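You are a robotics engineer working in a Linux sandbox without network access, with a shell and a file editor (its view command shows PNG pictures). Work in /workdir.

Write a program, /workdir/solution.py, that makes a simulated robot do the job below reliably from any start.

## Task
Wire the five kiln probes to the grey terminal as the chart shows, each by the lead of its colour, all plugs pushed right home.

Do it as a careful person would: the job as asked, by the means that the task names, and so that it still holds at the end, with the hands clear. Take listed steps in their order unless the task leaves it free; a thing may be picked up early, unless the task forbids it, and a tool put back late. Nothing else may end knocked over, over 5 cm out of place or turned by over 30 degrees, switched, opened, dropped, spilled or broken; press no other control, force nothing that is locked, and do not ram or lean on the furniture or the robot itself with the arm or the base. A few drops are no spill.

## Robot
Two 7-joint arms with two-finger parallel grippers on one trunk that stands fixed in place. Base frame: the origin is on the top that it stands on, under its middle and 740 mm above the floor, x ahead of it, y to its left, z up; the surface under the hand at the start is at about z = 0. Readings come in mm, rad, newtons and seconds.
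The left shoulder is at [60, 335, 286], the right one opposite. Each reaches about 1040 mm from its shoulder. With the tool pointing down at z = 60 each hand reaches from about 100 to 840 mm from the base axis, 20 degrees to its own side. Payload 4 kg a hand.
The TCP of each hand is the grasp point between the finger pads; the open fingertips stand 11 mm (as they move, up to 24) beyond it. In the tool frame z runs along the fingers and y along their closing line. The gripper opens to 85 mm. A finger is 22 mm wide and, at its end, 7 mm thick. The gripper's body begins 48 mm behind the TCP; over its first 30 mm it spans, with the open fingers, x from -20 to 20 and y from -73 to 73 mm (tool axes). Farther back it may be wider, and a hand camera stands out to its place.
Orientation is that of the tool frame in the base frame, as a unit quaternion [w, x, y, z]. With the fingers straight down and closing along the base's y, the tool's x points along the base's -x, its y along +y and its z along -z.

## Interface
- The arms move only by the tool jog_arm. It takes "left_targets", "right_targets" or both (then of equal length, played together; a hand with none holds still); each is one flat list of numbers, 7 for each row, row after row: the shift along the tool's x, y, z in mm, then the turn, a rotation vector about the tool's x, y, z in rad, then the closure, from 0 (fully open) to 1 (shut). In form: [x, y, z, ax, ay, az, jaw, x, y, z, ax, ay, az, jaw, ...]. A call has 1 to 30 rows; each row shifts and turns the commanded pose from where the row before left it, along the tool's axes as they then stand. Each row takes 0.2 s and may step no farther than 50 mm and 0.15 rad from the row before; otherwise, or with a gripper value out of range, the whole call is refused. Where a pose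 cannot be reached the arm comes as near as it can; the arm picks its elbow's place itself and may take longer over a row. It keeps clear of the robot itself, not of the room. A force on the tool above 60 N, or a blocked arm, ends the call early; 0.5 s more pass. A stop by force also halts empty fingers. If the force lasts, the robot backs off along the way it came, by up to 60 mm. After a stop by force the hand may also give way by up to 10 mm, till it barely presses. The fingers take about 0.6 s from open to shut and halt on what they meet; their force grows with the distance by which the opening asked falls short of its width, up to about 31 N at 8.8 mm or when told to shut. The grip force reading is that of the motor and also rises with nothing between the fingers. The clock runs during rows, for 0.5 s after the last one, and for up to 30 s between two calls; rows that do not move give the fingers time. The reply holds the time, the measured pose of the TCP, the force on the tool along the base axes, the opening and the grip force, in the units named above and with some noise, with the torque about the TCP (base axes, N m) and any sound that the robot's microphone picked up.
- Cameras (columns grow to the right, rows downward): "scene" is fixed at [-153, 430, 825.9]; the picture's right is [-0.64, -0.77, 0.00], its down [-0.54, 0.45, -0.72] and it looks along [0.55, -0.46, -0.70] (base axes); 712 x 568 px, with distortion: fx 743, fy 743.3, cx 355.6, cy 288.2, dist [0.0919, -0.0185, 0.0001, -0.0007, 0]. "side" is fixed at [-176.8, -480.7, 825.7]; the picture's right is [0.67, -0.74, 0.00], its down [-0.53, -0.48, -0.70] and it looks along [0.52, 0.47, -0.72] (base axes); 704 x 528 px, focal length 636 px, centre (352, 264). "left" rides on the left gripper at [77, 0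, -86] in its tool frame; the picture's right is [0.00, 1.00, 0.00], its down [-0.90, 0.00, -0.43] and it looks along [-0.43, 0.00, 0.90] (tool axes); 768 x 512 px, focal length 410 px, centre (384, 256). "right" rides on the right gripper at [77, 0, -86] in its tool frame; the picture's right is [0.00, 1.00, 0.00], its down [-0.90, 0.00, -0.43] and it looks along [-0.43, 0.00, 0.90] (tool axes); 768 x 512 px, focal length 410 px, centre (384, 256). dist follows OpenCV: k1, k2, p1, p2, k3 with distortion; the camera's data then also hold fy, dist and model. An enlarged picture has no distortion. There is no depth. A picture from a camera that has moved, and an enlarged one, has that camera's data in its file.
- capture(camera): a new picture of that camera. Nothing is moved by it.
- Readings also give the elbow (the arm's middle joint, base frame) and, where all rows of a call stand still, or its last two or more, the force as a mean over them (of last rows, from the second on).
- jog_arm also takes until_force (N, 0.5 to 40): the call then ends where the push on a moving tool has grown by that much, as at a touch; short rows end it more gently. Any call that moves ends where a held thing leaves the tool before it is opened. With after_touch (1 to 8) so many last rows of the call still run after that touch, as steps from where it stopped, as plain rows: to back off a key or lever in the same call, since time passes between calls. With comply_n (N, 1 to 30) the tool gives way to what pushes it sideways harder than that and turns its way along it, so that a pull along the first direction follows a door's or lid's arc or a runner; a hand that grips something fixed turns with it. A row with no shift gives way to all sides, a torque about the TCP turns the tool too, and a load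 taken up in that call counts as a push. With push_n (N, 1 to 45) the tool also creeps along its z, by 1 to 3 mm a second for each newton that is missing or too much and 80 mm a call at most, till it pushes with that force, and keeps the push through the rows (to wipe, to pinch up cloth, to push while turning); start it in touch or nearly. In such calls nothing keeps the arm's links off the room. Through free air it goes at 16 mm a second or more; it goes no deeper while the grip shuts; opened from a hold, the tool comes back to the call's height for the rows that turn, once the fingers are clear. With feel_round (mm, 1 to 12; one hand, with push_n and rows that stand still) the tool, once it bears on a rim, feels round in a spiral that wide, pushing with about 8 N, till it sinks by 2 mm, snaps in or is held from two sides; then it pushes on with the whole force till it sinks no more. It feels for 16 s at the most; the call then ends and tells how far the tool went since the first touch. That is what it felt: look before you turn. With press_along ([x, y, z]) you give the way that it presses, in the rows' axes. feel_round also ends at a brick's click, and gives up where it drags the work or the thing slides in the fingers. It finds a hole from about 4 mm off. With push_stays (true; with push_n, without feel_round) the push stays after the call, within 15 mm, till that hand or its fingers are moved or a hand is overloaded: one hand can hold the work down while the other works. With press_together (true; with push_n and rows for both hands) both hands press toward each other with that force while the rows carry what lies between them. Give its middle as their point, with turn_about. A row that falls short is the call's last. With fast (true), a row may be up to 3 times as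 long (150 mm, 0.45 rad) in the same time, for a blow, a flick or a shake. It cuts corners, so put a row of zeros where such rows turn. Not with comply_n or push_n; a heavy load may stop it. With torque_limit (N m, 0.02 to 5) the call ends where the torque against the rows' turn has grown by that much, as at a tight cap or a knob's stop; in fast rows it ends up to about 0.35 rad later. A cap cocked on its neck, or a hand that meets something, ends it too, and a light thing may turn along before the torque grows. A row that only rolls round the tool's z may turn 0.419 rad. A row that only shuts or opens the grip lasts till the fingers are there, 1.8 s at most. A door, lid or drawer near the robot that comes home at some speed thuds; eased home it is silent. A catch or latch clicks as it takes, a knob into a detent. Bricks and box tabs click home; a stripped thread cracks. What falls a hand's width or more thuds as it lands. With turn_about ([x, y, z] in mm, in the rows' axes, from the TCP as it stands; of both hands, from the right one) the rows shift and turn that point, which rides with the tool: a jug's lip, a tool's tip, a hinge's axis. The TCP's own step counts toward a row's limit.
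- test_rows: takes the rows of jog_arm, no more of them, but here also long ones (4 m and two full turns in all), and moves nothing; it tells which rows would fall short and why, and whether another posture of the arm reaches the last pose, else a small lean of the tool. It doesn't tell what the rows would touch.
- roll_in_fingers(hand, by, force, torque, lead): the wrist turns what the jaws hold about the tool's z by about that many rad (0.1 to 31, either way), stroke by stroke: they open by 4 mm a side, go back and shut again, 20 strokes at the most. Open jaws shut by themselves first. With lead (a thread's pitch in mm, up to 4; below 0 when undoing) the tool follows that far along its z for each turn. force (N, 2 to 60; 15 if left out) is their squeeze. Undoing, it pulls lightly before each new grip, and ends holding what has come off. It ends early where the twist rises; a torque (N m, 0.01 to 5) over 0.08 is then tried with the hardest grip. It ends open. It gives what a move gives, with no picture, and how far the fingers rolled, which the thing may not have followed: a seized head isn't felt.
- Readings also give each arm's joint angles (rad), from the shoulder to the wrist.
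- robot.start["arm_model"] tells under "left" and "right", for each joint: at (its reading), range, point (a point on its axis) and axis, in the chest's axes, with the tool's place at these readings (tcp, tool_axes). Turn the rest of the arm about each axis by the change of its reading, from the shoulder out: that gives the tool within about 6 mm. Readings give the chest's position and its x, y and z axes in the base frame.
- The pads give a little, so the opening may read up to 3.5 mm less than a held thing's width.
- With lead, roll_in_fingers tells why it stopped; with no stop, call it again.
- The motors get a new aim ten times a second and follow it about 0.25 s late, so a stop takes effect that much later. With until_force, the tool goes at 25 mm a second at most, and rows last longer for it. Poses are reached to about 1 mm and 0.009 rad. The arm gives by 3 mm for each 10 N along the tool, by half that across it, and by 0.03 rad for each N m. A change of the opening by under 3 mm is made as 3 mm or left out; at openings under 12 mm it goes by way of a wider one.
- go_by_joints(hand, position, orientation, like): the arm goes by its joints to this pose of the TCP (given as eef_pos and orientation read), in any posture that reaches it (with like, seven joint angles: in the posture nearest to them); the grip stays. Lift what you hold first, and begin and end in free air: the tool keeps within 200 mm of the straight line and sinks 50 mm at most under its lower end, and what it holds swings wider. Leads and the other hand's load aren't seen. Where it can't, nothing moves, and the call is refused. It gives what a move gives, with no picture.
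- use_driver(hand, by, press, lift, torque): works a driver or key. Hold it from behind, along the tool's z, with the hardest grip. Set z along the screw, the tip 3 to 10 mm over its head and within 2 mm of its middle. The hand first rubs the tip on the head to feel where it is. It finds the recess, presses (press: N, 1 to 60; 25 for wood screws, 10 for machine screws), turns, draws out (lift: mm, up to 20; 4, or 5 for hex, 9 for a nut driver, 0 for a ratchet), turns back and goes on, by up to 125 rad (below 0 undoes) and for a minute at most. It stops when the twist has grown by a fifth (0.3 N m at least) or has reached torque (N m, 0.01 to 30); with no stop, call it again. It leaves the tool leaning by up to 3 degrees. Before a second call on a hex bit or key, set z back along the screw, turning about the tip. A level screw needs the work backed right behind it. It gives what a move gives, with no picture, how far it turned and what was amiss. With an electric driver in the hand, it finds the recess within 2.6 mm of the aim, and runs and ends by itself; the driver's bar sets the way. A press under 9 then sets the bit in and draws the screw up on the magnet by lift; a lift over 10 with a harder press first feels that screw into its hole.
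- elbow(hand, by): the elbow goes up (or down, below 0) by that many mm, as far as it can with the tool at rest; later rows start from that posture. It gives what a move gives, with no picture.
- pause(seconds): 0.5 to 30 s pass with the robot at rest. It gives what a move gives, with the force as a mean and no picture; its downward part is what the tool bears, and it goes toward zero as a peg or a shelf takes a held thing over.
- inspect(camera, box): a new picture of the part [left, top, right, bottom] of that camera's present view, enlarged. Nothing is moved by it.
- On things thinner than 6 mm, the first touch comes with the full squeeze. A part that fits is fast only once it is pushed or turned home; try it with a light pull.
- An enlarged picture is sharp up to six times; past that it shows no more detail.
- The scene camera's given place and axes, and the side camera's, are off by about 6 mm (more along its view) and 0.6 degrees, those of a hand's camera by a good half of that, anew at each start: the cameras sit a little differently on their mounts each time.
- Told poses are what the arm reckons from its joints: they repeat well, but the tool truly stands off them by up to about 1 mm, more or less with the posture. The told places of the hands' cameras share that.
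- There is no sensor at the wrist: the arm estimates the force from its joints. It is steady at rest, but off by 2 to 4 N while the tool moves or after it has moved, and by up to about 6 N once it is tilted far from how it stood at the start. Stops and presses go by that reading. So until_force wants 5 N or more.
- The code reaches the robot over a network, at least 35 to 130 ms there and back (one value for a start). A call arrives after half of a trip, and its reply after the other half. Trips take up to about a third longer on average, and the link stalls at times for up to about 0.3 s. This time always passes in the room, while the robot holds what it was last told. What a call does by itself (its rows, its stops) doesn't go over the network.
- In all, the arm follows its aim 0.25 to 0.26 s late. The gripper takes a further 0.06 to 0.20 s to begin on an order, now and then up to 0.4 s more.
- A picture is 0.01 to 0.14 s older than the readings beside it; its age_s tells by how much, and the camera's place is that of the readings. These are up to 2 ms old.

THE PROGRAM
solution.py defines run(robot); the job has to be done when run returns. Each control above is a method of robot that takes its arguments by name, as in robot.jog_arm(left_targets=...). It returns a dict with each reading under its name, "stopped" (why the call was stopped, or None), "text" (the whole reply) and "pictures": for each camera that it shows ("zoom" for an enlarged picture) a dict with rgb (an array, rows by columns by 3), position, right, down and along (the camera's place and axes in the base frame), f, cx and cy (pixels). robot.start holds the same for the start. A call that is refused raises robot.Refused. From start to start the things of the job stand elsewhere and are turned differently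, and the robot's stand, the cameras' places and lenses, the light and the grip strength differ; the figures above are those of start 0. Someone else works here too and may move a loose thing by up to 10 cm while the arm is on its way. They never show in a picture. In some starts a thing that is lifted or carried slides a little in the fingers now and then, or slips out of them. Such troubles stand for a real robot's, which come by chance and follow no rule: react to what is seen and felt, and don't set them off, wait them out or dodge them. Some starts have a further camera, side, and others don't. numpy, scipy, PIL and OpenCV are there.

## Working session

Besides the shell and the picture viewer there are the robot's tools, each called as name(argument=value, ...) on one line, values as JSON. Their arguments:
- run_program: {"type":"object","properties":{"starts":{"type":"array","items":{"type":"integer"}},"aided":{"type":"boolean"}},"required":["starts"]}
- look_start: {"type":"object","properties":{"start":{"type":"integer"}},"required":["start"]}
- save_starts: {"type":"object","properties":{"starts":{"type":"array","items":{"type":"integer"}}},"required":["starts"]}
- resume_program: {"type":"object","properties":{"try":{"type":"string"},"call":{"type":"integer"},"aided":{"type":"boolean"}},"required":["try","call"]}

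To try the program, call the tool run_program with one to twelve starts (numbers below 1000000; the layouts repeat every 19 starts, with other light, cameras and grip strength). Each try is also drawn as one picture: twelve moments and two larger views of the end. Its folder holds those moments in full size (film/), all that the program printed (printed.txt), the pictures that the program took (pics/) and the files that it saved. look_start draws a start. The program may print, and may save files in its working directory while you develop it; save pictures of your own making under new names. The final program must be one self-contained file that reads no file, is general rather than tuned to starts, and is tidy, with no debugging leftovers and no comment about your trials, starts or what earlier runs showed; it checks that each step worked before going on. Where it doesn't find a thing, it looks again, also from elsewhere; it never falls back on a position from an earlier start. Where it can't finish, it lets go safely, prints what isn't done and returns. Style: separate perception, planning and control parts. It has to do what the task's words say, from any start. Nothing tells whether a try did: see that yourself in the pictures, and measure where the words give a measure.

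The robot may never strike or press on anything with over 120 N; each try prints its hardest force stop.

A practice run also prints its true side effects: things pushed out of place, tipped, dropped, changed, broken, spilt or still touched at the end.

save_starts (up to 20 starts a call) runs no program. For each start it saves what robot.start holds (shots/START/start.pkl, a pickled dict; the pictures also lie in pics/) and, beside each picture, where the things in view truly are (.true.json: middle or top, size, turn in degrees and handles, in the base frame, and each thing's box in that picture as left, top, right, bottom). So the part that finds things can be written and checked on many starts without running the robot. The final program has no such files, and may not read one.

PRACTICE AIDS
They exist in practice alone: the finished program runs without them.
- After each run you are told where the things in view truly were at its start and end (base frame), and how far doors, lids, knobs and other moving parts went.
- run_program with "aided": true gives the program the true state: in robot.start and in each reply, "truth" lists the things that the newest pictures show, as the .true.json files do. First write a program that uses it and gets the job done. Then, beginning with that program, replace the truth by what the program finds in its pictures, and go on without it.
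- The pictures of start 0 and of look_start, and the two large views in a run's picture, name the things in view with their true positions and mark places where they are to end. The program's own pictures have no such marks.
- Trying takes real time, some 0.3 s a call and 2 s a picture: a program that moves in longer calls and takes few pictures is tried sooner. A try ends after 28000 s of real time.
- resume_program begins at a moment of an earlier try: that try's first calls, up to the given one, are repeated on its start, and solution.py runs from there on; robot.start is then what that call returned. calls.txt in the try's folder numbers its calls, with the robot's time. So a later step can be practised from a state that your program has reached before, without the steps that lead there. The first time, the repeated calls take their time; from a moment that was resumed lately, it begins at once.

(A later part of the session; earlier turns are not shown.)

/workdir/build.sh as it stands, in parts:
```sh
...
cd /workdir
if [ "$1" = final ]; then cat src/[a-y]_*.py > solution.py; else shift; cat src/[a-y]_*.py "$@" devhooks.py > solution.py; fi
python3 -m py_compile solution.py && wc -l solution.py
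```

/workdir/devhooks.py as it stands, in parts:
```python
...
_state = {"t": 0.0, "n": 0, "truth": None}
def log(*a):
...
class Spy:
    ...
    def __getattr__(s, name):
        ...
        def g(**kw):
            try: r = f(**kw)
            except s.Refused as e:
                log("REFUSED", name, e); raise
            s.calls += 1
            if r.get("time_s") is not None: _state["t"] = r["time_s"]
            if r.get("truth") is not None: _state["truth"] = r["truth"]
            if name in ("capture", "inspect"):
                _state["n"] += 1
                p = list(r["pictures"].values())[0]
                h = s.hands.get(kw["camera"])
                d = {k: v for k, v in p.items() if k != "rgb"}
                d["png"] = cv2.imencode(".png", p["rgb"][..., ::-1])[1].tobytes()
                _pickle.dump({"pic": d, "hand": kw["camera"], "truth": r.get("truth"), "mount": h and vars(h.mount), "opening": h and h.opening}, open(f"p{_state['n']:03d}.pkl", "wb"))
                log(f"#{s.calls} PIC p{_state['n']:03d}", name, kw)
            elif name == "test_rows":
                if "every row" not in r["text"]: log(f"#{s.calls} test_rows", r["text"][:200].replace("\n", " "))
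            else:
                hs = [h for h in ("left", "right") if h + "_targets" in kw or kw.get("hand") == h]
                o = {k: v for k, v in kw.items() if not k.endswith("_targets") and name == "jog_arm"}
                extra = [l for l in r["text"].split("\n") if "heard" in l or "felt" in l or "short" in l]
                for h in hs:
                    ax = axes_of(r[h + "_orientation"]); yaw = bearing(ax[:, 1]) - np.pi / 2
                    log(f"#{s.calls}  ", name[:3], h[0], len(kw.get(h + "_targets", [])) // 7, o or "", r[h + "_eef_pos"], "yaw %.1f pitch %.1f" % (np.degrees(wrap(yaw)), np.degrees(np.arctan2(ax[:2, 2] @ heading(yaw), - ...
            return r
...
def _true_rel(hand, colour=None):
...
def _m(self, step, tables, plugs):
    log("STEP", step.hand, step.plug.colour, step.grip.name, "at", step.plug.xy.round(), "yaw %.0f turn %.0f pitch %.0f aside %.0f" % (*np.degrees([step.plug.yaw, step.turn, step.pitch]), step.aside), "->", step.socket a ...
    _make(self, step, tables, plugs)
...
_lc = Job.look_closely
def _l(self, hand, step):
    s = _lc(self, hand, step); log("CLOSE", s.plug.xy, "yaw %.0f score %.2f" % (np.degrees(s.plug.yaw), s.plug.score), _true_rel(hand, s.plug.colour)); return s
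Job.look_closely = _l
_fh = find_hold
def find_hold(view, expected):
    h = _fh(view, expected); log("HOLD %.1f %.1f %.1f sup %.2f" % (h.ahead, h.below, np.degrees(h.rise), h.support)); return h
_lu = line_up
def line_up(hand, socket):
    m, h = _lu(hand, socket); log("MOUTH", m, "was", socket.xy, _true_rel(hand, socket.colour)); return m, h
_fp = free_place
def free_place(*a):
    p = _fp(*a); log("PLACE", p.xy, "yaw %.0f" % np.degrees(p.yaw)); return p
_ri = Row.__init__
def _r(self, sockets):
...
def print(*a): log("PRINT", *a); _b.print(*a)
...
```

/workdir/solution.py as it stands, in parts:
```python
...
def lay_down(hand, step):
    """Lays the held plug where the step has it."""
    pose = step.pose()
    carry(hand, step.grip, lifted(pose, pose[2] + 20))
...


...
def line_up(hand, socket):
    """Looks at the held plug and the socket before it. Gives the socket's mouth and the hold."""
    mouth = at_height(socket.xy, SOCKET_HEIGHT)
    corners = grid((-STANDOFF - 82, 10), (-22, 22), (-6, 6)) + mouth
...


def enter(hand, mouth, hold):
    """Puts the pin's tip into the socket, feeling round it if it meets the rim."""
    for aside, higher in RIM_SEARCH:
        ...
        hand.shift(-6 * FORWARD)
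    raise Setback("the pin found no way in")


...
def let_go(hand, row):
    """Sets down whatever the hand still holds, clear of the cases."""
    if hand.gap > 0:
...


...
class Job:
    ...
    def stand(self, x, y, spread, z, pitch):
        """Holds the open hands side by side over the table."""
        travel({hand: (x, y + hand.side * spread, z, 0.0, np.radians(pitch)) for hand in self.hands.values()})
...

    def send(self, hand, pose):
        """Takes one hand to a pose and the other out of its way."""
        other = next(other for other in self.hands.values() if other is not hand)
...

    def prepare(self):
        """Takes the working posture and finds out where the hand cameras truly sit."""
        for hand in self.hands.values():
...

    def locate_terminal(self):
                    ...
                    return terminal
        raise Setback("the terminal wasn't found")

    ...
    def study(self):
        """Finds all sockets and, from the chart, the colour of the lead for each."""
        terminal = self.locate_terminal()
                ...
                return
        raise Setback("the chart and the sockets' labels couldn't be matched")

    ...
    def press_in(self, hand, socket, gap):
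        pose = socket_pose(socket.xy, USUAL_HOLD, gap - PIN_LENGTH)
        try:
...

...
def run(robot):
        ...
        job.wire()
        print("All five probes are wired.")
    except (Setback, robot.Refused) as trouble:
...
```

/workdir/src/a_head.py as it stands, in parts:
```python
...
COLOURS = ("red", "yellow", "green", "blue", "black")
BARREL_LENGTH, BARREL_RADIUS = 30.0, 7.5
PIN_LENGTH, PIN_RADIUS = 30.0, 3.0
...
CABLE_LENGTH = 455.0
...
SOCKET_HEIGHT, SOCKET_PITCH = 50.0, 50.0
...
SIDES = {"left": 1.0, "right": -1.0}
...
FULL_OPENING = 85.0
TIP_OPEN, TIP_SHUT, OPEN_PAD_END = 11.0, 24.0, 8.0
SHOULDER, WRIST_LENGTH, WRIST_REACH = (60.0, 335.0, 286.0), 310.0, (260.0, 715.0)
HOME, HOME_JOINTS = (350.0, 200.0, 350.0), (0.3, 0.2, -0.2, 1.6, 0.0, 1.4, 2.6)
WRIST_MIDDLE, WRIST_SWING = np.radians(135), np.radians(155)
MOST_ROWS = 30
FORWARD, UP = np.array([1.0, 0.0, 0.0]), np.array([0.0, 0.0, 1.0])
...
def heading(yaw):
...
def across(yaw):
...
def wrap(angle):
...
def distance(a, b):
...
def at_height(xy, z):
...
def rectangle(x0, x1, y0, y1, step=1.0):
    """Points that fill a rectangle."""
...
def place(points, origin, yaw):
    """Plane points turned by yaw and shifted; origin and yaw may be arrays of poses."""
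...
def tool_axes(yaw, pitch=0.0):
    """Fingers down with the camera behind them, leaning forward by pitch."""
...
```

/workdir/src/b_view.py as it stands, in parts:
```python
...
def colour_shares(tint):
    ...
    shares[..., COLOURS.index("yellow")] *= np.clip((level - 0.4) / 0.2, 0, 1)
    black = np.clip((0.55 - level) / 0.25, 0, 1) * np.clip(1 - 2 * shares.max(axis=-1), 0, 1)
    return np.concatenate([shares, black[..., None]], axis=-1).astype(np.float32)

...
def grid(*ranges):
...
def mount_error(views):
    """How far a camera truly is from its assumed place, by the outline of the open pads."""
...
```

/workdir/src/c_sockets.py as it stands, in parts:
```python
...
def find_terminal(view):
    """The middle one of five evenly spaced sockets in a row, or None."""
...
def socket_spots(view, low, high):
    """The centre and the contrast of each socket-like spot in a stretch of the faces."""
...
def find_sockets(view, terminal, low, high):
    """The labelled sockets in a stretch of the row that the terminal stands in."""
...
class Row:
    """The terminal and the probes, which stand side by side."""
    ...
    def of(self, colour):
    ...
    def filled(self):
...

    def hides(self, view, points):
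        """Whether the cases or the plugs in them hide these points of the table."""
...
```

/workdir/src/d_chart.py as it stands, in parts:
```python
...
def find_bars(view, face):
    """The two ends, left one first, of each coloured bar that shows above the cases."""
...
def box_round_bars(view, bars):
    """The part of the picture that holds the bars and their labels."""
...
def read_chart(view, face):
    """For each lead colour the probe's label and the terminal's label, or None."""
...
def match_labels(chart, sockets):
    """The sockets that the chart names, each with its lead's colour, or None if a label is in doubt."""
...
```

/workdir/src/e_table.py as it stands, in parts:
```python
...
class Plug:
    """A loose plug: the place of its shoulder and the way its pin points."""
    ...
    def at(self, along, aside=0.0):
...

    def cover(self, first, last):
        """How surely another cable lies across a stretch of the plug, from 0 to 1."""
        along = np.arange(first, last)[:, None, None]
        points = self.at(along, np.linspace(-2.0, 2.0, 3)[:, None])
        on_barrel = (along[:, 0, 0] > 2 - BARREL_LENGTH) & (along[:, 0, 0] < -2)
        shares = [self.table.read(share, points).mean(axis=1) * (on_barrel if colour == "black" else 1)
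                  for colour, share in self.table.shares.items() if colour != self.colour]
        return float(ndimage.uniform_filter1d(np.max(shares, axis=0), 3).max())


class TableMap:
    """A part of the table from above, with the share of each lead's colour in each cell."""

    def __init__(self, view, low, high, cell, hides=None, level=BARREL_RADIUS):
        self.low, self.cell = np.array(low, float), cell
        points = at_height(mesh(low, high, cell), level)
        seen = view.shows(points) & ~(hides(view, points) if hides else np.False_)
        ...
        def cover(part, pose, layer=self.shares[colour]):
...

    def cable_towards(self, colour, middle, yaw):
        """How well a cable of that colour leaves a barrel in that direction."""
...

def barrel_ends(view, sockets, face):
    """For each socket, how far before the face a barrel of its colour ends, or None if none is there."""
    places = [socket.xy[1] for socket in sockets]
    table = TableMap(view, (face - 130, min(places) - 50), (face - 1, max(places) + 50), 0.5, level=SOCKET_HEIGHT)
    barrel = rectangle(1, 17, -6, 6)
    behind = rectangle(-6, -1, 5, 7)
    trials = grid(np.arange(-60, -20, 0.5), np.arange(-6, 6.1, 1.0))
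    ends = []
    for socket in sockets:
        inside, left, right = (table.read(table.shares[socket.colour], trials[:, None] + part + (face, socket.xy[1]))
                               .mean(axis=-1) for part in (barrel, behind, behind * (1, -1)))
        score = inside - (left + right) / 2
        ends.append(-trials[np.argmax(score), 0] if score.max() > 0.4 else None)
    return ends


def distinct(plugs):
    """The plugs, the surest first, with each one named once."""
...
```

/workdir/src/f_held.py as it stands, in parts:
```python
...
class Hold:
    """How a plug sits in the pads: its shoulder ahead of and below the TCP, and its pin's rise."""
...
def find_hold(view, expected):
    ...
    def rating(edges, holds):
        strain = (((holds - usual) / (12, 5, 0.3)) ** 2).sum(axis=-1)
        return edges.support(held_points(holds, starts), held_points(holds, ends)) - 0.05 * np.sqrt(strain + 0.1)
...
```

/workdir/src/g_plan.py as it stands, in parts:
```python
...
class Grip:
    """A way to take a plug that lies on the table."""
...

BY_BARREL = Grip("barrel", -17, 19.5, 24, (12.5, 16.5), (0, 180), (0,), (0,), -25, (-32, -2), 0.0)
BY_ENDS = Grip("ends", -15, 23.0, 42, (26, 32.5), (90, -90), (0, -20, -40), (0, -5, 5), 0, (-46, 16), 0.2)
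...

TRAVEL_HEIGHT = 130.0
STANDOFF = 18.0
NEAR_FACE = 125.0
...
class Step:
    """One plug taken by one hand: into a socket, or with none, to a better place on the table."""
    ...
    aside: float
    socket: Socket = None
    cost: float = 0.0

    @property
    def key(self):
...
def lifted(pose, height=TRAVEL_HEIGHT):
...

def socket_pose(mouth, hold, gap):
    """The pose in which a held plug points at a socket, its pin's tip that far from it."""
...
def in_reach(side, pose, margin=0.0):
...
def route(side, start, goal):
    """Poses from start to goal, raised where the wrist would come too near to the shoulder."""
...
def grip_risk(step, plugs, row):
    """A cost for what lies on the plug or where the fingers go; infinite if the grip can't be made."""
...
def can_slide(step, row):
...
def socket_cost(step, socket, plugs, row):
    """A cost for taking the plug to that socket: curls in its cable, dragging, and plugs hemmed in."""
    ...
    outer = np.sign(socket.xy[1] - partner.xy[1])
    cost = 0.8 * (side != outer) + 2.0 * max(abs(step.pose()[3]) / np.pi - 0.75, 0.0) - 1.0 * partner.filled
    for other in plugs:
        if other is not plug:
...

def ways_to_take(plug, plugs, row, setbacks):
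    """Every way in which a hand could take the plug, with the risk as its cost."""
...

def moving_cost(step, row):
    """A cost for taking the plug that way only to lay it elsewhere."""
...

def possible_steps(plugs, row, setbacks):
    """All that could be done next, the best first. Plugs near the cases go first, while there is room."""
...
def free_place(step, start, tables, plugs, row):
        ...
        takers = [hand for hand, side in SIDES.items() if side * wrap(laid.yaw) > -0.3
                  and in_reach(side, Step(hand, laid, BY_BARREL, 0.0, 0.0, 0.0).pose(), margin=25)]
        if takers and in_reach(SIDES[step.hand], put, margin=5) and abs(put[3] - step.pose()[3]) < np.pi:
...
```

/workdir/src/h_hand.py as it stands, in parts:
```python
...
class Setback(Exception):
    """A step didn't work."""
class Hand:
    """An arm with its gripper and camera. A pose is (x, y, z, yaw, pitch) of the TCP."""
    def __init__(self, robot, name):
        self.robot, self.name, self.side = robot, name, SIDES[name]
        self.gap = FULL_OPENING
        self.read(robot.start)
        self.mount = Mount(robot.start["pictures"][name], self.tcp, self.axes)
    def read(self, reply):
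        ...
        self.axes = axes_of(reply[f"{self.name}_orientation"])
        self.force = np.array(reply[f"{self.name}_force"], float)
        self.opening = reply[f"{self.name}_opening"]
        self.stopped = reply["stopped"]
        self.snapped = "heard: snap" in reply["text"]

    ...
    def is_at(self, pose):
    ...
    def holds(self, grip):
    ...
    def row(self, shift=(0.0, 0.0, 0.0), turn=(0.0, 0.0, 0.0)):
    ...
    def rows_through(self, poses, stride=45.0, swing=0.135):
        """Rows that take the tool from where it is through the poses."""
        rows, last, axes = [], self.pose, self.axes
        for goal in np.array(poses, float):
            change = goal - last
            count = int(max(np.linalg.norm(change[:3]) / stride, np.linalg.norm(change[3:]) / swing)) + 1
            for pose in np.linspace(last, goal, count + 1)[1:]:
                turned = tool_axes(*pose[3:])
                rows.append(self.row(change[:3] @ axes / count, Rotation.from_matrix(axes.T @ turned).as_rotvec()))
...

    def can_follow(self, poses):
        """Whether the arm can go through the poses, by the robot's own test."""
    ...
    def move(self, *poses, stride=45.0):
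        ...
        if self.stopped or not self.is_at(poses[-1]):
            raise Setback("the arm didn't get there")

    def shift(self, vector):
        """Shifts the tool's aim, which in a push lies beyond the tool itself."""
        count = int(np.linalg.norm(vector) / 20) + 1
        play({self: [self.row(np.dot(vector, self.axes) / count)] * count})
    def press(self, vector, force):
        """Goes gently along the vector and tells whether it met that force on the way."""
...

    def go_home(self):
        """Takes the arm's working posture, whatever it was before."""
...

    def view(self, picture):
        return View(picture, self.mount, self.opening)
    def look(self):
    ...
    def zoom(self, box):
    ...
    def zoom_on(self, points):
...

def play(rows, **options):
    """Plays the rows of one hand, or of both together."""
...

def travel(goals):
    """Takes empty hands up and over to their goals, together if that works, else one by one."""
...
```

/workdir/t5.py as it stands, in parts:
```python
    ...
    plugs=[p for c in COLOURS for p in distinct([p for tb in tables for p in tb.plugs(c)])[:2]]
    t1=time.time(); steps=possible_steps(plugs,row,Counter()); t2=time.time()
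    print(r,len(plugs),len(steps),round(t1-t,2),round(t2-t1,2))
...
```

View /workdir/view/a.png

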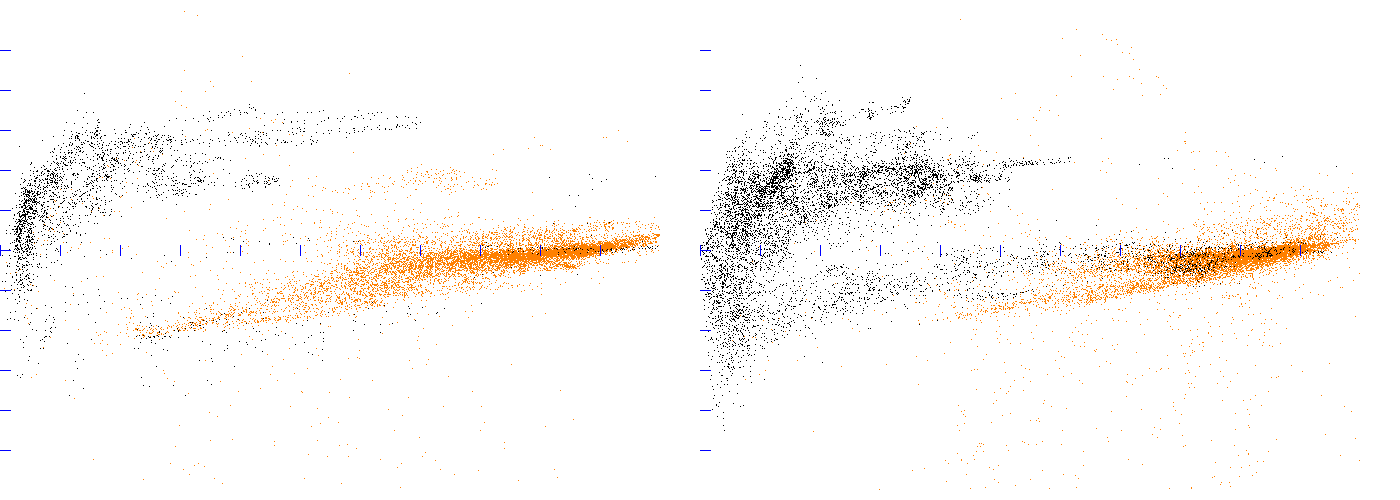

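```bash
cd /workdir && cp -r src src_v1 && python3 - <<'E'
import re
def sub(f,a,b):
    s=open(f).read(); assert s.count(a)==1,(f,a,s.count(a)); open(f,'w').write(s.replace(a,b))
def between(f,a,b,new):
    s=open(f).read(); i=s.index(a); j=s.index(b,i) if b else len(s); open(f,'w').write(s[:i]+new+s[j:])

# ---- head
sub('src/a_head.py','HOME, HOME_JOINTS = (350.0, 200.0, 350.0), (0.3, 0.2, -0.2, 1.6, 0.0, 1.4, 2.6)\n',
 'EASY_JOINTS = (-0.2, 0.5, -0.8, 1.2, 0.1, 1.9, 2.5)\n')

# ---- colours
sub('src/b_view.py','''    black = np.clip((0.55 - level) / 0.25, 0, 1) * np.clip(1 - 2 * shares.max(axis=-1), 0, 1)
''','''    # Black plastic is very dark, or bluish where it shines. Shadows are warm.
    cool = (tint[..., 2] - tint[..., 0]) / (level + 0.1)
    black = np.clip((np.clip(0.55 + 1.5 * cool, 0.25, 0.8) - level) / 0.15, 0, 1) * np.clip((0.55 - cool) / 0.1, 0, 1)
    black *= np.clip(1 - 2 * shares.max(axis=-1), 0, 1)
''')

# ---- table
between('src/e_table.py','    def cover(self','class TableMap','''    def cover(self, first, last):
        """How surely another cable lies across a stretch of the plug, from 0 to 1."""
        along = np.arange(first, last)
        lines = self.at(along[:, None], np.array([-6.0, -2.0, 0.0, 2.0, 6.0])[:, None, None])
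        worst = 0.0
        for colour in set(COLOURS) - {self.colour}:
            share = self.table.read(self.table.shares[colour], lines)
            crossing = share[1:-1].mean(axis=0)
            if colour == "black":  # A pin has dark parts too, but none beside it.
                crossing = np.minimum(crossing, ndimage.maximum_filter1d(share[[0, -1]], 11).min(axis=0))
            worst = max(worst, ndimage.uniform_filter1d(crossing, 3).max())
        return float(worst)


''')
sub('src/e_table.py','''    def cable_towards(self''','''    def stretches(self, colour):
        """Straight pieces of that colour's cable, each given as a plug lying there, both ways round."""
        share = self.shares[colour]
        cells = np.argwhere(cv2.GaussianBlur(share, (0, 0), 1.5 / self.cell) > 0.45) * self.cell + self.low
        line = rectangle(-18, 18, -1, 1, 2.0)
        asides, yaws = grid(np.arange(-4, 4.1, 1.0), np.radians(np.arange(0, 180, 5))).T
        found = []
        for near in cells[np.unique(cells // 25, axis=0, return_index=True)[1]]:
            middles = near + asides[:, None] * across(yaws).T
            on, left, right = (self.read(share, place(line + (0, shift), middles, yaws)).mean(axis=-1)
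                               for shift in (0, 7, -7))
            scores = on - np.maximum(left, right)
            best = np.argmax(scores)
            if scores[best] > 0.6:
                found += [Plug(colour, middles[best] + BARREL_LENGTH / 2 * heading(yaw), yaw, scores[best], self)
                          for yaw in (yaws[best], yaws[best] - np.pi)]
        return found

    def cable_towards(self''')
sub('src/e_table.py','''        self.low, self.cell = np.array(low, float), cell
''','''        self.low, self.middle, self.cell = np.array(low, float), np.add(low, high) / 2, cell
''')
s=open('src/e_table.py').read().rstrip('\n')+'''


def loose_plugs(tables, close_looks, row):
    """Of each colour as many plugs as sockets are empty. A close look overrules the maps near its middle."""
    plugs = []
    for colour in COLOURS:
        wanted = sum(not socket.filled for socket in row.of(colour))
        if wanted:
            seen = [plug for table in tables for plug in table.plugs(colour)]
            for table in close_looks:
                seen = [plug for plug in seen if distance(plug.middle, table.middle) > 30]
                seen += [plug for plug in table.plugs(colour) if distance(plug.middle, table.middle) <= 30]
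            plugs += distinct(seen)[:wanted]
    return plugs


'''
open('src/e_table.py','w').write(s)

# ---- held
sub('src/f_held.py','/ (12, 5, 0.3)) ** 2)','/ (8, 2.2, 0.3)) ** 2)')

# ---- plan
between('src/g_plan.py','BY_BARREL = Grip','TRAVEL_HEIGHT','''BY_BARREL = Grip("barrel", -20, 19.5, 24, (12.5, 16.5), (0, 180), (0,), (0,), -35, (-34, -5), 0.0)
BY_ENDS = Grip("ends", -15, 23.0, 42, (26, 32.5), (90, -90), (0, -20, -40), (0, -5, 5), 0, (-46, 16), 0.2)
BY_NECK = Grip("neck", -44, 19.5, 18, (0.5, 9), (0, 180), (0,), (0,), -70, (-58, -31), 0.6)
BY_PIN = Grip("pin", 16, 19.5, 18, (2, 8), (0, 180), (0,), (0,), 70, (2, 30), 0.7)
BY_CABLE = Grip("cable", -15, 15.0, 18, (0.5, 7), (0,), (0,), (0,), 0, (-29, -1), 3.5)
PLUG_GRIPS = (BY_BARREL, BY_ENDS, BY_NECK, BY_PIN)
USUAL_HOLD = Hold(-BY_BARREL.along, BY_BARREL.depth)

''')
sub('src/g_plan.py','STANDOFF = 18.0','STANDOFF = 15.0')
sub('src/g_plan.py','''    socket: Socket = None
    cost: float = 0.0
''','''    socket: Socket = None
    risk: float = 0.0
    cost: float = 0.0
''')
sub('src/g_plan.py','''def socket_pose(''','''def backed_off(pose, length):
    """The pose with the tool drawn back along its fingers."""
    return np.array([*(pose[:3] - length * tool_axes(*pose[3:])[:, 2]), *pose[3:]])


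def socket_pose(''')
sub('src/g_plan.py','''    cost = 0.8 * (side != outer) + 2.0 * max(abs(step.pose()[3]) / np.pi - 0.75, 0.0) - 1.0 * partner.filled
''','''    cost = 0.8 * (side != outer) + 4.0 * max(abs(step.pose()[3]) / np.pi - 0.75, 0.0)
''')
between('src/g_plan.py','def ways_to_take','def moving_cost','''def ways_to_take(plug, grips, plugs, row, setbacks):
    """Every way in which a hand could take the plug with one of these grips."""
    for hand, grip in product(SIDES, grips):
        for turn, pitch, aside in product(np.radians(grip.turns), np.radians(grip.pitches), grip.asides):
            step = Step(hand, plug, grip, turn, pitch, aside)
            step.risk = grip_risk(step, plugs, row)
            step.cost = step.risk + 1.5 * setbacks[step.key]
            if step.cost < np.inf:
                yield step


''')
between('src/g_plan.py','def possible_steps','def free_place','''def plug_steps(plugs, row, setbacks):
    """All that could be done with the plugs. Those near the cases and those of a lead half done go first."""
    steps = []
    for plug in plugs:
        room = row.face - plug.middle[0]
        urgency = 0.003 * room - 2.0 * (room < NEAR_FACE) - 1.8 * any(socket.filled for socket in row.of(plug.colour))
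        ways = list(ways_to_take(plug, PLUG_GRIPS, plugs, row, setbacks))
        ready = False
        for step, socket in product(ways, row.of(plug.colour)):
            if step.grip is BY_BARREL and step.turn == 0 and not socket.filled:
                cost = step.cost + socket_cost(step, socket, plugs, row)
                ready |= step.cost < 1.2 and cost < np.inf and abs(step.pose()[3]) < np.pi
                steps.append(replace(step, socket=socket, cost=cost + urgency))
        needless = 5.0 * (ready and room > NEAR_FACE) + 1.0 * ready + 0.7 * setbacks[plug.colour]
        steps += [replace(step, cost=step.cost + moving_cost(step, row) + urgency + needless) for step in ways]
    return [step for step in steps if step.cost < np.inf]


def cable_steps(tables, plugs, row, setbacks):
    """Ways to take an unfinished lead by its cable, best near a loose end, so as to draw that into the open."""
    steps = []
    for colour in {socket.colour for socket in row.empty()}:
        ends = [plug.middle for plug in plugs if plug.colour == colour]
        fixed = [socket.xy for socket in row.of(colour) if socket.filled]
        for piece in (piece for table in tables for piece in table.stretches(colour)):
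            if all(distance(piece.middle, xy) > 120 for xy in fixed):
                if len(ends + fixed) == 2:
                    remote = min(distance(piece.middle, xy) for xy in ends)
                else:
                    remote = CABLE_LENGTH - max((distance(piece.middle, xy) for xy in ends + fixed), default=0.0)
                steps += [replace(step, cost=step.cost + moving_cost(step, row) + 0.01 * remote)
                          for step in ways_to_take(piece, [BY_CABLE], plugs, row, setbacks)]
    return steps


def haul_goal(side, pose):
    """Where to take a cable that is held in this pose, away from the cases."""
    goals = [pose + (-back, -side * inward, 0, 0, 0) for back, inward in product((150, 100, 50), (0, 80, 160))]
    return next((goal for goal in goals if goal[0] > 120 and in_reach(side, goal)), pose)


''')
sub('src/g_plan.py','margin=25)]','margin=35)]')
sub('src/c_sockets.py','''    def hides(self''','''    def empty(self):
        return [socket for socket in self.sockets if not socket.filled]

    def hides(self''')

# ---- hand
sub('src/h_hand.py','''        self.opening = reply[f"{self.name}_opening"]
''','''        self.opening = reply[f"{self.name}_opening"]
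        self.joints = reply[f"{self.name}_joint angles"]
''')
sub('src/h_hand.py','''        self.force = np.array(reply[f"{self.name}_force"], float)
''','')
between('src/h_hand.py','        rows, last, axes = [], self.pose, self.axes','        for goal in np.array','''        rows, last, axes = [], self.pose, self.axes
        lean = Rotation.from_matrix(axes.T @ tool_axes(*last[3:])).as_rotvec()
        if np.linalg.norm(lean) > 0.012:
            count = int(np.linalg.norm(lean) / swing) + 1
            rows, axes = [self.row(turn=lean / count)] * count, tool_axes(*last[3:])
''')
between('src/h_hand.py','    def can_follow','    def shift','''    def can_follow(self, poses, other):
        """Whether the arm can go through the poses once the other one has made way, by the robot's own test."""
        away = other.rows_through([other.parking], stride=1000.0, swing=1.5)
        own = [self.row()] * len(away) + self.rows_through(poses, stride=1000.0, swing=1.5)
        return "fall short" not in self.robot.test_rows(**next(calls({self: own, other: away})))["text"]

    def move(self, *poses, stride=45.0):
        """Goes through the poses. A stray cable that slips from the fingers only interrupts it."""
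        goal = poses[-1]
        for _ in range(3):
            play({self: self.rows_through(poses, stride)})
            if "left the tool" not in (self.stopped or "") or self.opening < 0.5:
                break
            poses = [pose for pose in poses if distance(pose[:3], goal[:3]) <= distance(self.tcp, goal[:3])]
        if self.stopped or not self.is_at(goal):
            raise Setback("the arm didn't get there")

''')
sub('src/h_hand.py','''        """Shifts the tool's aim, which in a push lies beyond the tool itself."""
''','')
between('src/h_hand.py','    def go_home','    def view','''    def go_easy(self, pose):
        """Goes to a pose in free air by the joints, in a posture that leaves them all room to turn."""
        orientation = np.roll(Rotation.from_matrix(tool_axes(*pose[3:])).as_quat(), 1)
        with suppress(self.robot.Refused):
            self.read(self.robot.go_by_joints(hand=self.name, position=[float(v) for v in pose[:3]],
                                              orientation=orientation.tolist(), like=list(EASY_JOINTS)))

''')
sub('src/h_hand.py','''        self.gap = FULL_OPENING
        self.read(robot.start)''','''        self.parking = np.array([500.0, self.side * 460.0, 380.0, self.side * 1.0, 0.0])
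        self.gap = FULL_OPENING
        self.read(robot.start)''')
between('src/h_hand.py','def play(','def travel','''def calls(rows):
    """The arguments of the calls that hold the rows of one hand, or of both together."""
    length = max(map(len, rows.values()))
    rows = {hand: own + [hand.row()] * (length - len(own)) for hand, own in rows.items()}
    for first in range(0, length, MOST_ROWS):
        yield {f"{hand.name}_targets": sum(own[first:first + MOST_ROWS], []) for hand, own in rows.items()}


def play(rows, **options):
    for targets in calls(rows):
        reply = next(iter(rows)).robot.jog_arm(**targets, **options)
        for hand in rows:
            hand.read(reply)
        if reply["stopped"] or "out of reach" in reply["text"]:
            break


''')
E
cat > src/i_job.py <<'E'
# ---------------------------------------------------------------------------
# Control: handling a plug
# ---------------------------------------------------------------------------

TOUCH, RIM_FORCE, SEAT_FORCES, PROOF_FORCE = 6, 8, (25, 30, 35), 18
RIM_SEARCH = ((0, 0), (0, 2.5), (0, -2.5), (2.5, 0), (-2.5, 0), (0, 5), (0, -5))
RELEASE_GAP = 28.0
CASE_CLEARANCE = 16.5


def pick_up(hand, step, row):
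    """Takes the plug, draws it out from under what may lie on it and lifts it. Gives the hold by the barrel."""
    pose = step.pose()
    above = backed_off(pose, 18)
    hand.gap = step.grip.gap
    hand.move(lifted(above, hand.tcp[2] - 10), above, stride=30)
    if hand.press(pose[:3] - hand.tcp, TOUCH):
        hand.shift(-1.5 * hand.axes[:, 2])
    hand.grip(0)
    if not hand.holds(step.grip):
        hand.grip(step.grip.gap)
        raise Setback("the fingers missed it")
    hold = Hold((step.plug.xy - hand.tcp[:2]) @ heading(step.plug.yaw), hand.tcp[2] - BARREL_RADIUS)
    out = step.pose(step.grip.slide) if can_slide(step, row) else pose
    hand.move(lifted(out, out[2] + 12), lifted(out), stride=25)
    return hold


def carry(hand, grip, goal):
    hand.move(*route(hand.side, hand.pose, lifted(goal)), goal, stride=32)
    if not hand.holds(grip):
        raise Setback("it slipped out of the fingers")


def set_down(hand, height, gap):
    if hand.press((height - hand.tcp[2]) * UP, TOUCH):
        hand.shift(1.5 * UP)
    hand.grip(gap)


def lay_down(hand, step):
    """Lays the held plug where the step has it."""
    pose = step.pose()
    carry(hand, step.grip, lifted(pose, pose[2] + 20))
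    set_down(hand, pose[2] + (3 if step.grip is BY_ENDS else 0.5), step.grip.gap)


def haul(hand):
    """Draws the held cable away from the cases, as far as it comes freely, and lays it down."""
    low = hand.pose
    low[2] = TIP_SHUT + 6
    hand.press(haul_goal(hand.side, low)[:3] + 30 * UP - hand.tcp, TOUCH)
    set_down(hand, low[2], BY_CABLE.gap)


def line_up(hand, socket, expected):
    """Looks at the held plug and the socket before it. Gives the socket's mouth and the hold."""
    view = hand.zoom_on(grid((-STANDOFF - 82, 10), (-22, 22), (-6, 6)) + at_height(socket.xy, SOCKET_HEIGHT))
    hold = find_hold(view, expected)
    if hold.support < 0.3 or not (13 < hold.ahead < 28 and hold.below < TIP_SHUT - 0.5 and abs(hold.rise) < 0.16):
        raise Setback("it sits badly in the fingers")
    spots = socket_spots(view, socket.xy - 9, socket.xy + 9)
    return max(spots, key=lambda spot: spot[1])[0] if spots else socket.xy, hold


def enter(hand, mouth, hold):
    """Puts the pin's tip into the socket, feeling round it if it meets the rim."""
    for aside, higher in RIM_SEARCH:
        start = socket_pose(mouth, hold, 6) + (0, aside, higher, 0, 0)
        hand.move(start, stride=10)
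        if not hand.press(16 * FORWARD, RIM_FORCE) or hand.tcp[0] - start[0] > 12:
            return
        hand.shift(-6 * FORWARD)
    raise Setback("the pin found no way in")


def seat(hand, face, snapped=False):
    """Pushes the held plug in till it has snapped and goes no farther, and lets go.

    If it slides so far in the fingers that they may bear on the case, they take it again farther back.
    """
    for force in SEAT_FORCES:
        for push in (force, PROOF_FORCE):
            firm = hand.press((face + 12 - hand.tcp[0]) * FORWARD, push)
            snapped |= hand.snapped
            if not firm:
                hand.shift(-10 * FORWARD)
        if not hand.holds(BY_BARREL):
            raise Setback("it slipped out of the fingers")
        if snapped and face - hand.tcp[0] > CASE_CLEARANCE:
            break
        hand.grip(BY_BARREL.gap)
        hand.shift(min(face - 23 - hand.tcp[0], -1.0) * FORWARD)
        hand.grip(0)
    if not snapped:
        raise Setback("it didn't snap home")
    hand.grip(RELEASE_GAP)


def plug_in(hand, socket, hold):
    carry(hand, BY_BARREL, socket_pose(socket.xy, hold, STANDOFF))
    mouth, hold = line_up(hand, socket, hold)
    enter(hand, mouth, hold)
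    seat(hand, mouth[0])
    socket.filled = True


def let_go(hand, row):
    """Sets down whatever the hand still holds, clear of the cases."""
    if hand.gap > 0:
        return
    if hand.opening > 0.5 and hand.tcp[2] > 45:
        if hand.tcp[2] < TRAVEL_HEIGHT - 20 and row.face - hand.tcp[0] < 65:
            hand.shift((row.face - 65 - hand.tcp[0]) * FORWARD)
        spot = hand.pose
        spot[2], spot[4] = BARREL_RADIUS + (BY_ENDS.depth + 3 if hand.opening > 20 else BY_BARREL.depth), 0.0
        if row.face - spot[0] < NEAR_FACE or not in_reach(hand.side, spot):
            spot = haul_goal(hand.side, spot)
        play({hand: hand.rows_through([lifted(spot, hand.tcp[2]), lifted(spot, 60)], stride=30)})
        set_down(hand, spot[2], hand.opening + 12)
    else:
        hand.grip(max(hand.opening + 12, BY_BARREL.gap))


# ---------------------------------------------------------------------------
# Control: the job
# ---------------------------------------------------------------------------

MOST_STEPS, MOST_CHECKS = 60, 4


class Job:
    def __init__(self, robot):
        self.robot = robot
        self.hands = {name: Hand(robot, name) for name in SIDES}
        self.row = None
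        self.setbacks = Counter()
        self.close_looks = []

    def other(self, hand):
        return next(other for other in self.hands.values() if other is not hand)

    def stand(self, x, y, spread, z, pitch):
        """Holds the open hands side by side over the table."""
        travel({hand: (x, y + hand.side * spread, z, 0.0, np.radians(pitch)) for hand in self.hands.values()})
        if any(hand.gap < FULL_OPENING for hand in self.hands.values()):
            for hand in self.hands.values():
                hand.gap = FULL_OPENING
            play({hand: [hand.row()] for hand in self.hands.values()})
        return self.hands.values()

    def send(self, hand, pose):
        """Takes one hand to a pose and the other out of its way."""
        travel({self.other(hand): self.other(hand).parking, hand: pose})
        return hand.is_at(pose)

    def prepare(self):
        """Takes the working posture and finds out where the hand cameras truly sit."""
        for hand in self.hands.values():
            first = hand.view(self.robot.start["pictures"][hand.name])
            hand.go_easy((380, hand.side * 200, 350, 0, 0))
            hand.mount.error = mount_error([first, hand.look()])

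    def locate_terminal(self):
        for x, spread, z, pitch in ((290, 120, 290, 22), (350, 220, 300, 28), (280, 250, 330, 12)):
            for hand in self.stand(x, 0, spread, z, pitch):
                terminal = find_terminal(hand.look())
                if terminal is not None:
                    return terminal
        raise Setback("the terminal wasn't found")

    def read_sockets(self, terminal, spread):
        sockets = []
        for hand in self.stand(max(terminal[0] - 150, 280), terminal[1], spread, 275, 25):
            for stretch in ((-40, spread - 40), (spread - 90, spread + 210)):
                low, high = sorted(terminal[1] + hand.side * np.array(stretch))
                view = hand.zoom_on(grid([terminal[0]], (low, high), (20, 100)))
                sockets += find_sockets(view, terminal, low, high)
        return sockets

    def read_wiring(self, terminal, aside, pitch):
        hand = self.hands["left" if terminal[1] + aside > 0 else "right"]
        self.send(hand, (terminal[0] - 70, terminal[1] + aside, 400, 0.0, np.radians(pitch)))
        view = hand.look()
        bars = find_bars(view, terminal[0])
        return read_chart(hand.zoom(box_round_bars(view, bars)), terminal[0]) if bars else None

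    def study(self):
        """Finds all sockets and, from the chart, the colour of the lead for each."""
        terminal = self.locate_terminal()
        sockets = []
        for spread, aside, pitch in ((210, 0, 37), (280, -120, 43), (160, 120, 32), (240, -60, 48)):
            fresh = self.read_sockets(terminal, spread)
            sockets = [socket for k, socket in enumerate(fresh + sockets)
                       if all(distance(socket.xy, other.xy) > 20 for other in (fresh + sockets)[:k])]
            chart = self.read_wiring(terminal, aside, pitch)
            named = chart and match_labels(chart, sockets)
            if named:
                self.row = Row(named)
                return
        raise Setback("the chart and the sockets' labels couldn't be matched")

    def map_table(self, back, spread, z, pitch):
        """Maps the table from both hands, whose arms are first unwound if they need it."""
        tables = []
        for hand in self.stand(self.row.face - back, 0, spread, z, pitch):
            if distance(hand.joints[:3], EASY_JOINTS[:3]) > 1.2:
                hand.go_easy((self.row.face - back, hand.side * spread, z, 0, np.radians(pitch)))
            tables.append(TableMap(hand.look(), (30, -700), (self.row.face, 700), 1.0, self.row.hides))
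        return tables

    def feasible(self, step):
        hand, pose = self.hands[step.hand], step.pose()
        path = [*route(hand.side, hand.pose, lifted(pose)), pose, lifted(pose)]
        if step.socket:
            before, home = (socket_pose(step.socket.xy, USUAL_HOLD, gap) for gap in (STANDOFF, -PIN_LENGTH))
            path += [*route(hand.side, lifted(pose), lifted(before)), before, home]
        return hand.can_follow(path, self.other(hand))

    def best(self, steps):
        return next(filter(self.feasible, sorted(steps, key=lambda step: step.cost)[:15]), None)

    def choose(self):
        """The best next step, with the maps and plugs behind it. Missing plugs are sought from other places."""
        tables = []
        for viewpoint in ((25, 200, 420, -26), (0, 290, 330, -35), (60, 110, 330, -12)):
            tables += self.map_table(*viewpoint)
            plugs = loose_plugs(tables, self.close_looks, self.row)
            steps = plug_steps(plugs, self.row, self.setbacks)
            if len(plugs) == len(self.row.empty()) or any(step.cost < 3 for step in steps):
                break
        step = self.best(step for step in steps if step.cost < 5)
        if not step:
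            steps = [step for step in steps if step.cost >= 5]
            step = self.best(steps + cable_steps(tables[:2], plugs, self.row, self.setbacks))
        return step, tables, plugs

    def look_closely(self, hand, step):
        """The step, set right by a picture from just over its plug, or None if that asks for another step."""
        pose, aim = step.pose(), step.plug
        if not self.send(hand, backed_off(pose, (TRAVEL_HEIGHT - pose[2]) / np.cos(pose[4]))):
            raise Setback("the arm didn't get there")
        table = TableMap(hand.look(), aim.middle - 100, aim.middle + 100, 0.5, self.row.hides)
        self.close_looks.append(table)
        plugs = [plug for colour in COLOURS for plug in table.plugs(colour)]
        for plug in table.stretches(aim.colour) if step.grip is BY_CABLE else plugs:
            if plug.colour == aim.colour and distance(plug.middle, aim.middle) < 30 and abs(wrap(plug.yaw - aim.yaw)) < 0.7:
                seen = replace(step, plug=plug)
                risk = grip_risk(seen, [other for other in plugs if other.score > 0.5], self.row)
                if abs(seen.pose()[3] - pose[3]) < 0.8 and risk < step.risk + len(self.close_looks) + 0.5:
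                    return seen
        return None

    def make(self, step, tables, plugs):
        hand, colour = self.hands[step.hand], step.plug.colour
        try:
            seen = self.look_closely(hand, step)
            if not seen:
                self.setbacks[step.key] += 0.3
                return
            self.close_looks = []
            hold = pick_up(hand, seen, self.row)
            if step.socket:
                plug_in(hand, step.socket, hold)
                self.setbacks = Counter({key: count for key, count in self.setbacks.items() if colour not in key})
            elif step.grip is BY_CABLE:
                haul(hand)
            else:
                self.setbacks[colour] += 1
                start = seen.plug.at(step.grip.slide * can_slide(seen, self.row))
                lay_down(hand, replace(seen, plug=free_place(seen, start, tables, plugs, self.row), pitch=0.0))
        except (Setback, self.robot.Refused) as setback:
            print(f"The {colour} plug needs another try: {setback}.")
            self.setbacks[step.key] += 1
            let_go(hand, self.row)

    def check(self):
        """Looks down on the sockets. Notes plugs that are out, presses in those that stand proud."""
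        middle, face = np.mean(self.row.ends), self.row.face
        gaps = {}
        for ahead, spread in ((20, 190), (55, 120), (0, 250)):
            if len(gaps) == len(self.row.filled()):
                break
            for hand in self.stand(face + ahead, middle, spread, 300, -20):
                sockets = [socket for socket in self.row.filled() if hand.side * (socket.xy[1] - middle) >= 0]
                ends = barrel_ends(hand.look(), sockets, face)
                usual = np.median(list(ends.values())) if len(ends) > 2 else BARREL_LENGTH
                gaps = {socket: end - usual for socket, end in ends.items()} | gaps
        for socket in self.row.filled():
            socket.filled = socket in gaps
        proud = [socket for socket, gap in gaps.items() if gap > 2.5]
        for socket in proud:
            self.press_in(socket, gaps[socket])
        return not proud and not self.row.empty()

    def press_in(self, socket, gap):
        hand = self.hands["left" if socket.xy[1] > 0 else "right"]
        pose = socket_pose(socket.xy, USUAL_HOLD, gap - PIN_LENGTH - 0.0)
        try:
            self.send(hand, lifted(pose))
            hand.gap = RELEASE_GAP
            hand.move(lifted(pose), lifted(pose, pose[2] + 18), stride=20)
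            hand.press(pose[:3] - hand.tcp, TOUCH)
            hand.grip(0)
            if hand.holds(BY_BARREL):
                seat(hand, socket.xy[0], snapped=True)
        except Setback as setback:
            print(f"The {socket.colour} plug couldn't be pressed in: {setback}.")
        hand.grip(RELEASE_GAP)

    def wire(self):
        checks = 0
        for _ in range(MOST_STEPS):
            step, tables, plugs = self.choose() if self.row.empty() else (None, [], [])
            if step:
                self.make(step, tables, plugs)
                continue
            if self.check():
                return
            checks += 1
            self.close_looks = []
            if checks == MOST_CHECKS:
                break
        missing = [f"the {socket.colour} lead isn't in at the {'terminal' if socket.on_terminal else 'probe'}"
                   for socket in self.row.empty()]
        raise Setback(", ".join(missing) or "a plug still seems to stand proud")

    def give_up(self):
        with suppress(self.robot.Refused):
            for hand in self.hands.values():
                let_go(hand, self.row)
            self.stand(380, 0, 200, 350, 0)


def run(robot):
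    job = Job(robot)
    try:
        job.prepare()
        job.study()
        job.wire()
        print("All five probes are wired.")
    except (Setback, robot.Refused) as trouble:
        print(f"Not done: {trouble}.")
        job.give_up()
E
python3 - <<'E'
def sub(f,a,b):
    s=open(f).read(); assert s.count(a)==1,(f,a,s.count(a)); open(f,'w').write(s.replace(a,b))
def between(f,a,b,new):
    s=open(f).read(); i=s.index(a); j=s.index(b,i) if b else len(s); open(f,'w').write(s[:i]+new+s[j:])
sub('src/i_job.py',' - PIN_LENGTH - 0.0)',' - PIN_LENGTH)')
between('src/e_table.py','def barrel_ends','def distinct','''def barrel_ends(view, sockets, face):
    """For each socket with a barrel of its colour before it, how far before the face that barrel ends."""
    barrel, behind = rectangle(1, 17, -6, 6), rectangle(-6, -1, 5, 7)
    trials = grid(np.arange(-60, -20, 0.5), np.arange(-6, 6.1, 1.0))
    ends = {}
    for socket in sockets:
        mouth = np.array([face, socket.xy[1]])
        table = TableMap(view, mouth - (130, 100), mouth + (-1, 100), 0.5, level=SOCKET_HEIGHT)
        inside, left, right = (table.read(table.shares[socket.colour], trials[:, None] + part + mouth).mean(axis=-1)
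                               for part in (barrel, behind, behind * (1, -1)))
        score = inside - (left + right) / 2
        if score.max() > 0.4:
            ends[socket] = -trials[np.argmax(score), 0]
    return ends


''')
sub('devhooks.py','''    s = _lc(self, hand, step); log("CLOSE", s.plug.xy, "yaw %.0f score %.2f" % (np.degrees(s.plug.yaw), s.plug.score), _true_rel(hand, s.plug.colour)); return s''',
'''    s = _lc(self, hand, step)
    if s: log("CLOSE", s.plug.xy, "yaw %.0f score %.2f" % (np.degrees(s.plug.yaw), s.plug.score), _true_rel(hand, s.plug.colour))
    else: log("CLOSE none", f"p{_state['n']:03d}", " ".join(f"{p.colour}({p.xy[0]:.0f},{p.xy[1]:.0f},{np.degrees(p.yaw):.0f};{p.score:.1f})" for c in COLOURS for p in self.close_looks[-1].plugs(c)))
    return s''')
sub('devhooks.py','''log("HOLD %.1f %.1f %.1f sup %.2f" % (h.ahead, h.below, np.degrees(h.rise), h.support))''','''log("HOLD %.1f %.1f %.1f sup %.2f prior %.1f %.1f p%03d" % (h.ahead, h.below, np.degrees(h.rise), h.support, expected.ahead, expected.below, _state["n"]))''')
sub('devhooks.py','''def line_up(hand, socket):
    m, h = _lu(hand, socket);''','''def line_up(hand, socket, e):
    m, h = _lu(hand, socket, e);''')
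sub('devhooks.py','''_ri = Row''','''_be = barrel_ends
def barrel_ends(view, sockets, face):
    e = _be(view, sockets, face); log("CHECK", f"p{_state['n']:03d}", [(s.colour, float(e.get(s, -1))) for s in sockets]); return e
_ri = Row''')
sub('devhooks.py','''"cost %.2f" % step.cost,''','''"cost %.2f risk %.2f p%03d" % (step.cost, step.risk, _state["n"]),''')
sub('devhooks.py','''if "every row" not in r["text"]:''','''if "fall short" in r["text"] or not _state.setdefault("tr", []):
                    _state.setdefault("tr", []).append(1)
                if "fall short" in r["text"] or _state["tr"] == [1] and not _state["tr"].append(1):''')
sub('t5.py','steps=possible_steps(plugs,row,Counter())','steps=sorted(plug_steps(plugs,row,Counter()),key=lambda s:s.cost)')
E
./build.sh dev; python3 t7.py;  python3 t5.py 2>&1 | grep -A2 '^007' | grep -v '^--'
```

```text
1493 solution.py
008_start23 12
   red [ 340.5 -331.5] -90 0.94 cover 0.00
008_start23 29
   black [ 444.9 -288.2] -67 0.99 cover 0.00
   black [ 466.6 -369.8] -83 0.46 cover 0.00
008_start23 63
   black [ 338.8 -335.1] -89 0.96 cover 0.00
008_start23 66
   black [ 343.7 -334.7] -85 0.92 cover 0.00
008_start22 27
   red [267.8 -23.8] -81 0.93 cover 0.00
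   black [262.9 -27.9] 155 0.38 cover 0.02
008_start0 20
   red [464.  199.1] -97 0.68 cover 0.00
   red [466.2 278.3] 92 0.4 cover 0.04
   black [425.  234.4] 88 1.0 cover 0.00
007_start21 10 260 0.81 0.22
     1 right red ends [ 421. -280.] [90.  0.] 0 None -0.07 (array([ 346., -280.]), -88)
     2 left black ends [422. 366.] [-90.   0.] 0 None -0.07 (array([347., 411.]), 84)
007_start22 10 294 0.71 0.25
     1 right black barrel [ 326. -144.] [0. 0.] 0 [ 410. -167.] -1.5 
     2 left black ends [351. 384.] [-90.   0.] 0 None -0.02 (array([291., 534.]), 90)
007_start23 10 227 0.85 0.18
     1 right red barrel [ 338. -329.] [0. 0.] 0 [460. -50.] -1.64 
     2 left black ends [410. 233.] [-90.   0.] 0 None -0.04 (array([275., 158.]), 87)
007_start25 10 296 0.8 0.25
     1 left red ends [418. 285.] [-90.   0.] 0 None -0.03 (array([298., 180.]), 77)
     2 left green ends [402. 144.] [-90.   0.] 0 None -0.02 (array([282., 144.]), 92)
007_start28 10 316 0.82 0.26
     1 right red barrel [ 373. -353.] [0. 0.] 0 [460.  50.] -1.75 
     2 left blue barrel [334. 375.] [0. 0.] 0 [460. -50.] -1.63 
007_start30 10 308 0.81 0.27
     1 right black barrel [ 392. -383.] [0. 0.] 0 [ 460. -317.] -1.79 
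     2 right black barrel [376. 117.] [0. 0.] 0 [ 460. -200.] -0.82 
007_start31 10 243 0.72 0.23
     1 left black ends [302. 363.] [-90. -20.] 5 None 0.26 (array([257., 138.]), 96)
     2 left black ends [ 341. -163.] [-90. -20.] 0 None 0.67 (array([146., -73.]), -85)
007_start32 10 273 0.75 0.22
     1 left black barrel [327. 253.] [0. 0.] 0 [ 410. -150.] -1.75 
     2 right red barrel [ 314. -394.] [0. 0.] 0 [410.   0.] -1.71 
007_start33 10 295 0.8 0.24
     1 right red barrel [ 394. -341.] [0. 0.] 0 [460. 100.] -1.79 
     2 left black ends [432. 308.] [-90.   0.] 0 None -0.11 (array([342., 263.]), 90)
007_start37 10 254 0.85 0.2
     1 right black barrel [ 383. -308.] [0. 0.] 0 [ 460. -317.] -1.39 
     2 left red ends [420.  16.] [-90.   0.] 0 None -0.06 (array([330.,  16.]), 85)
```

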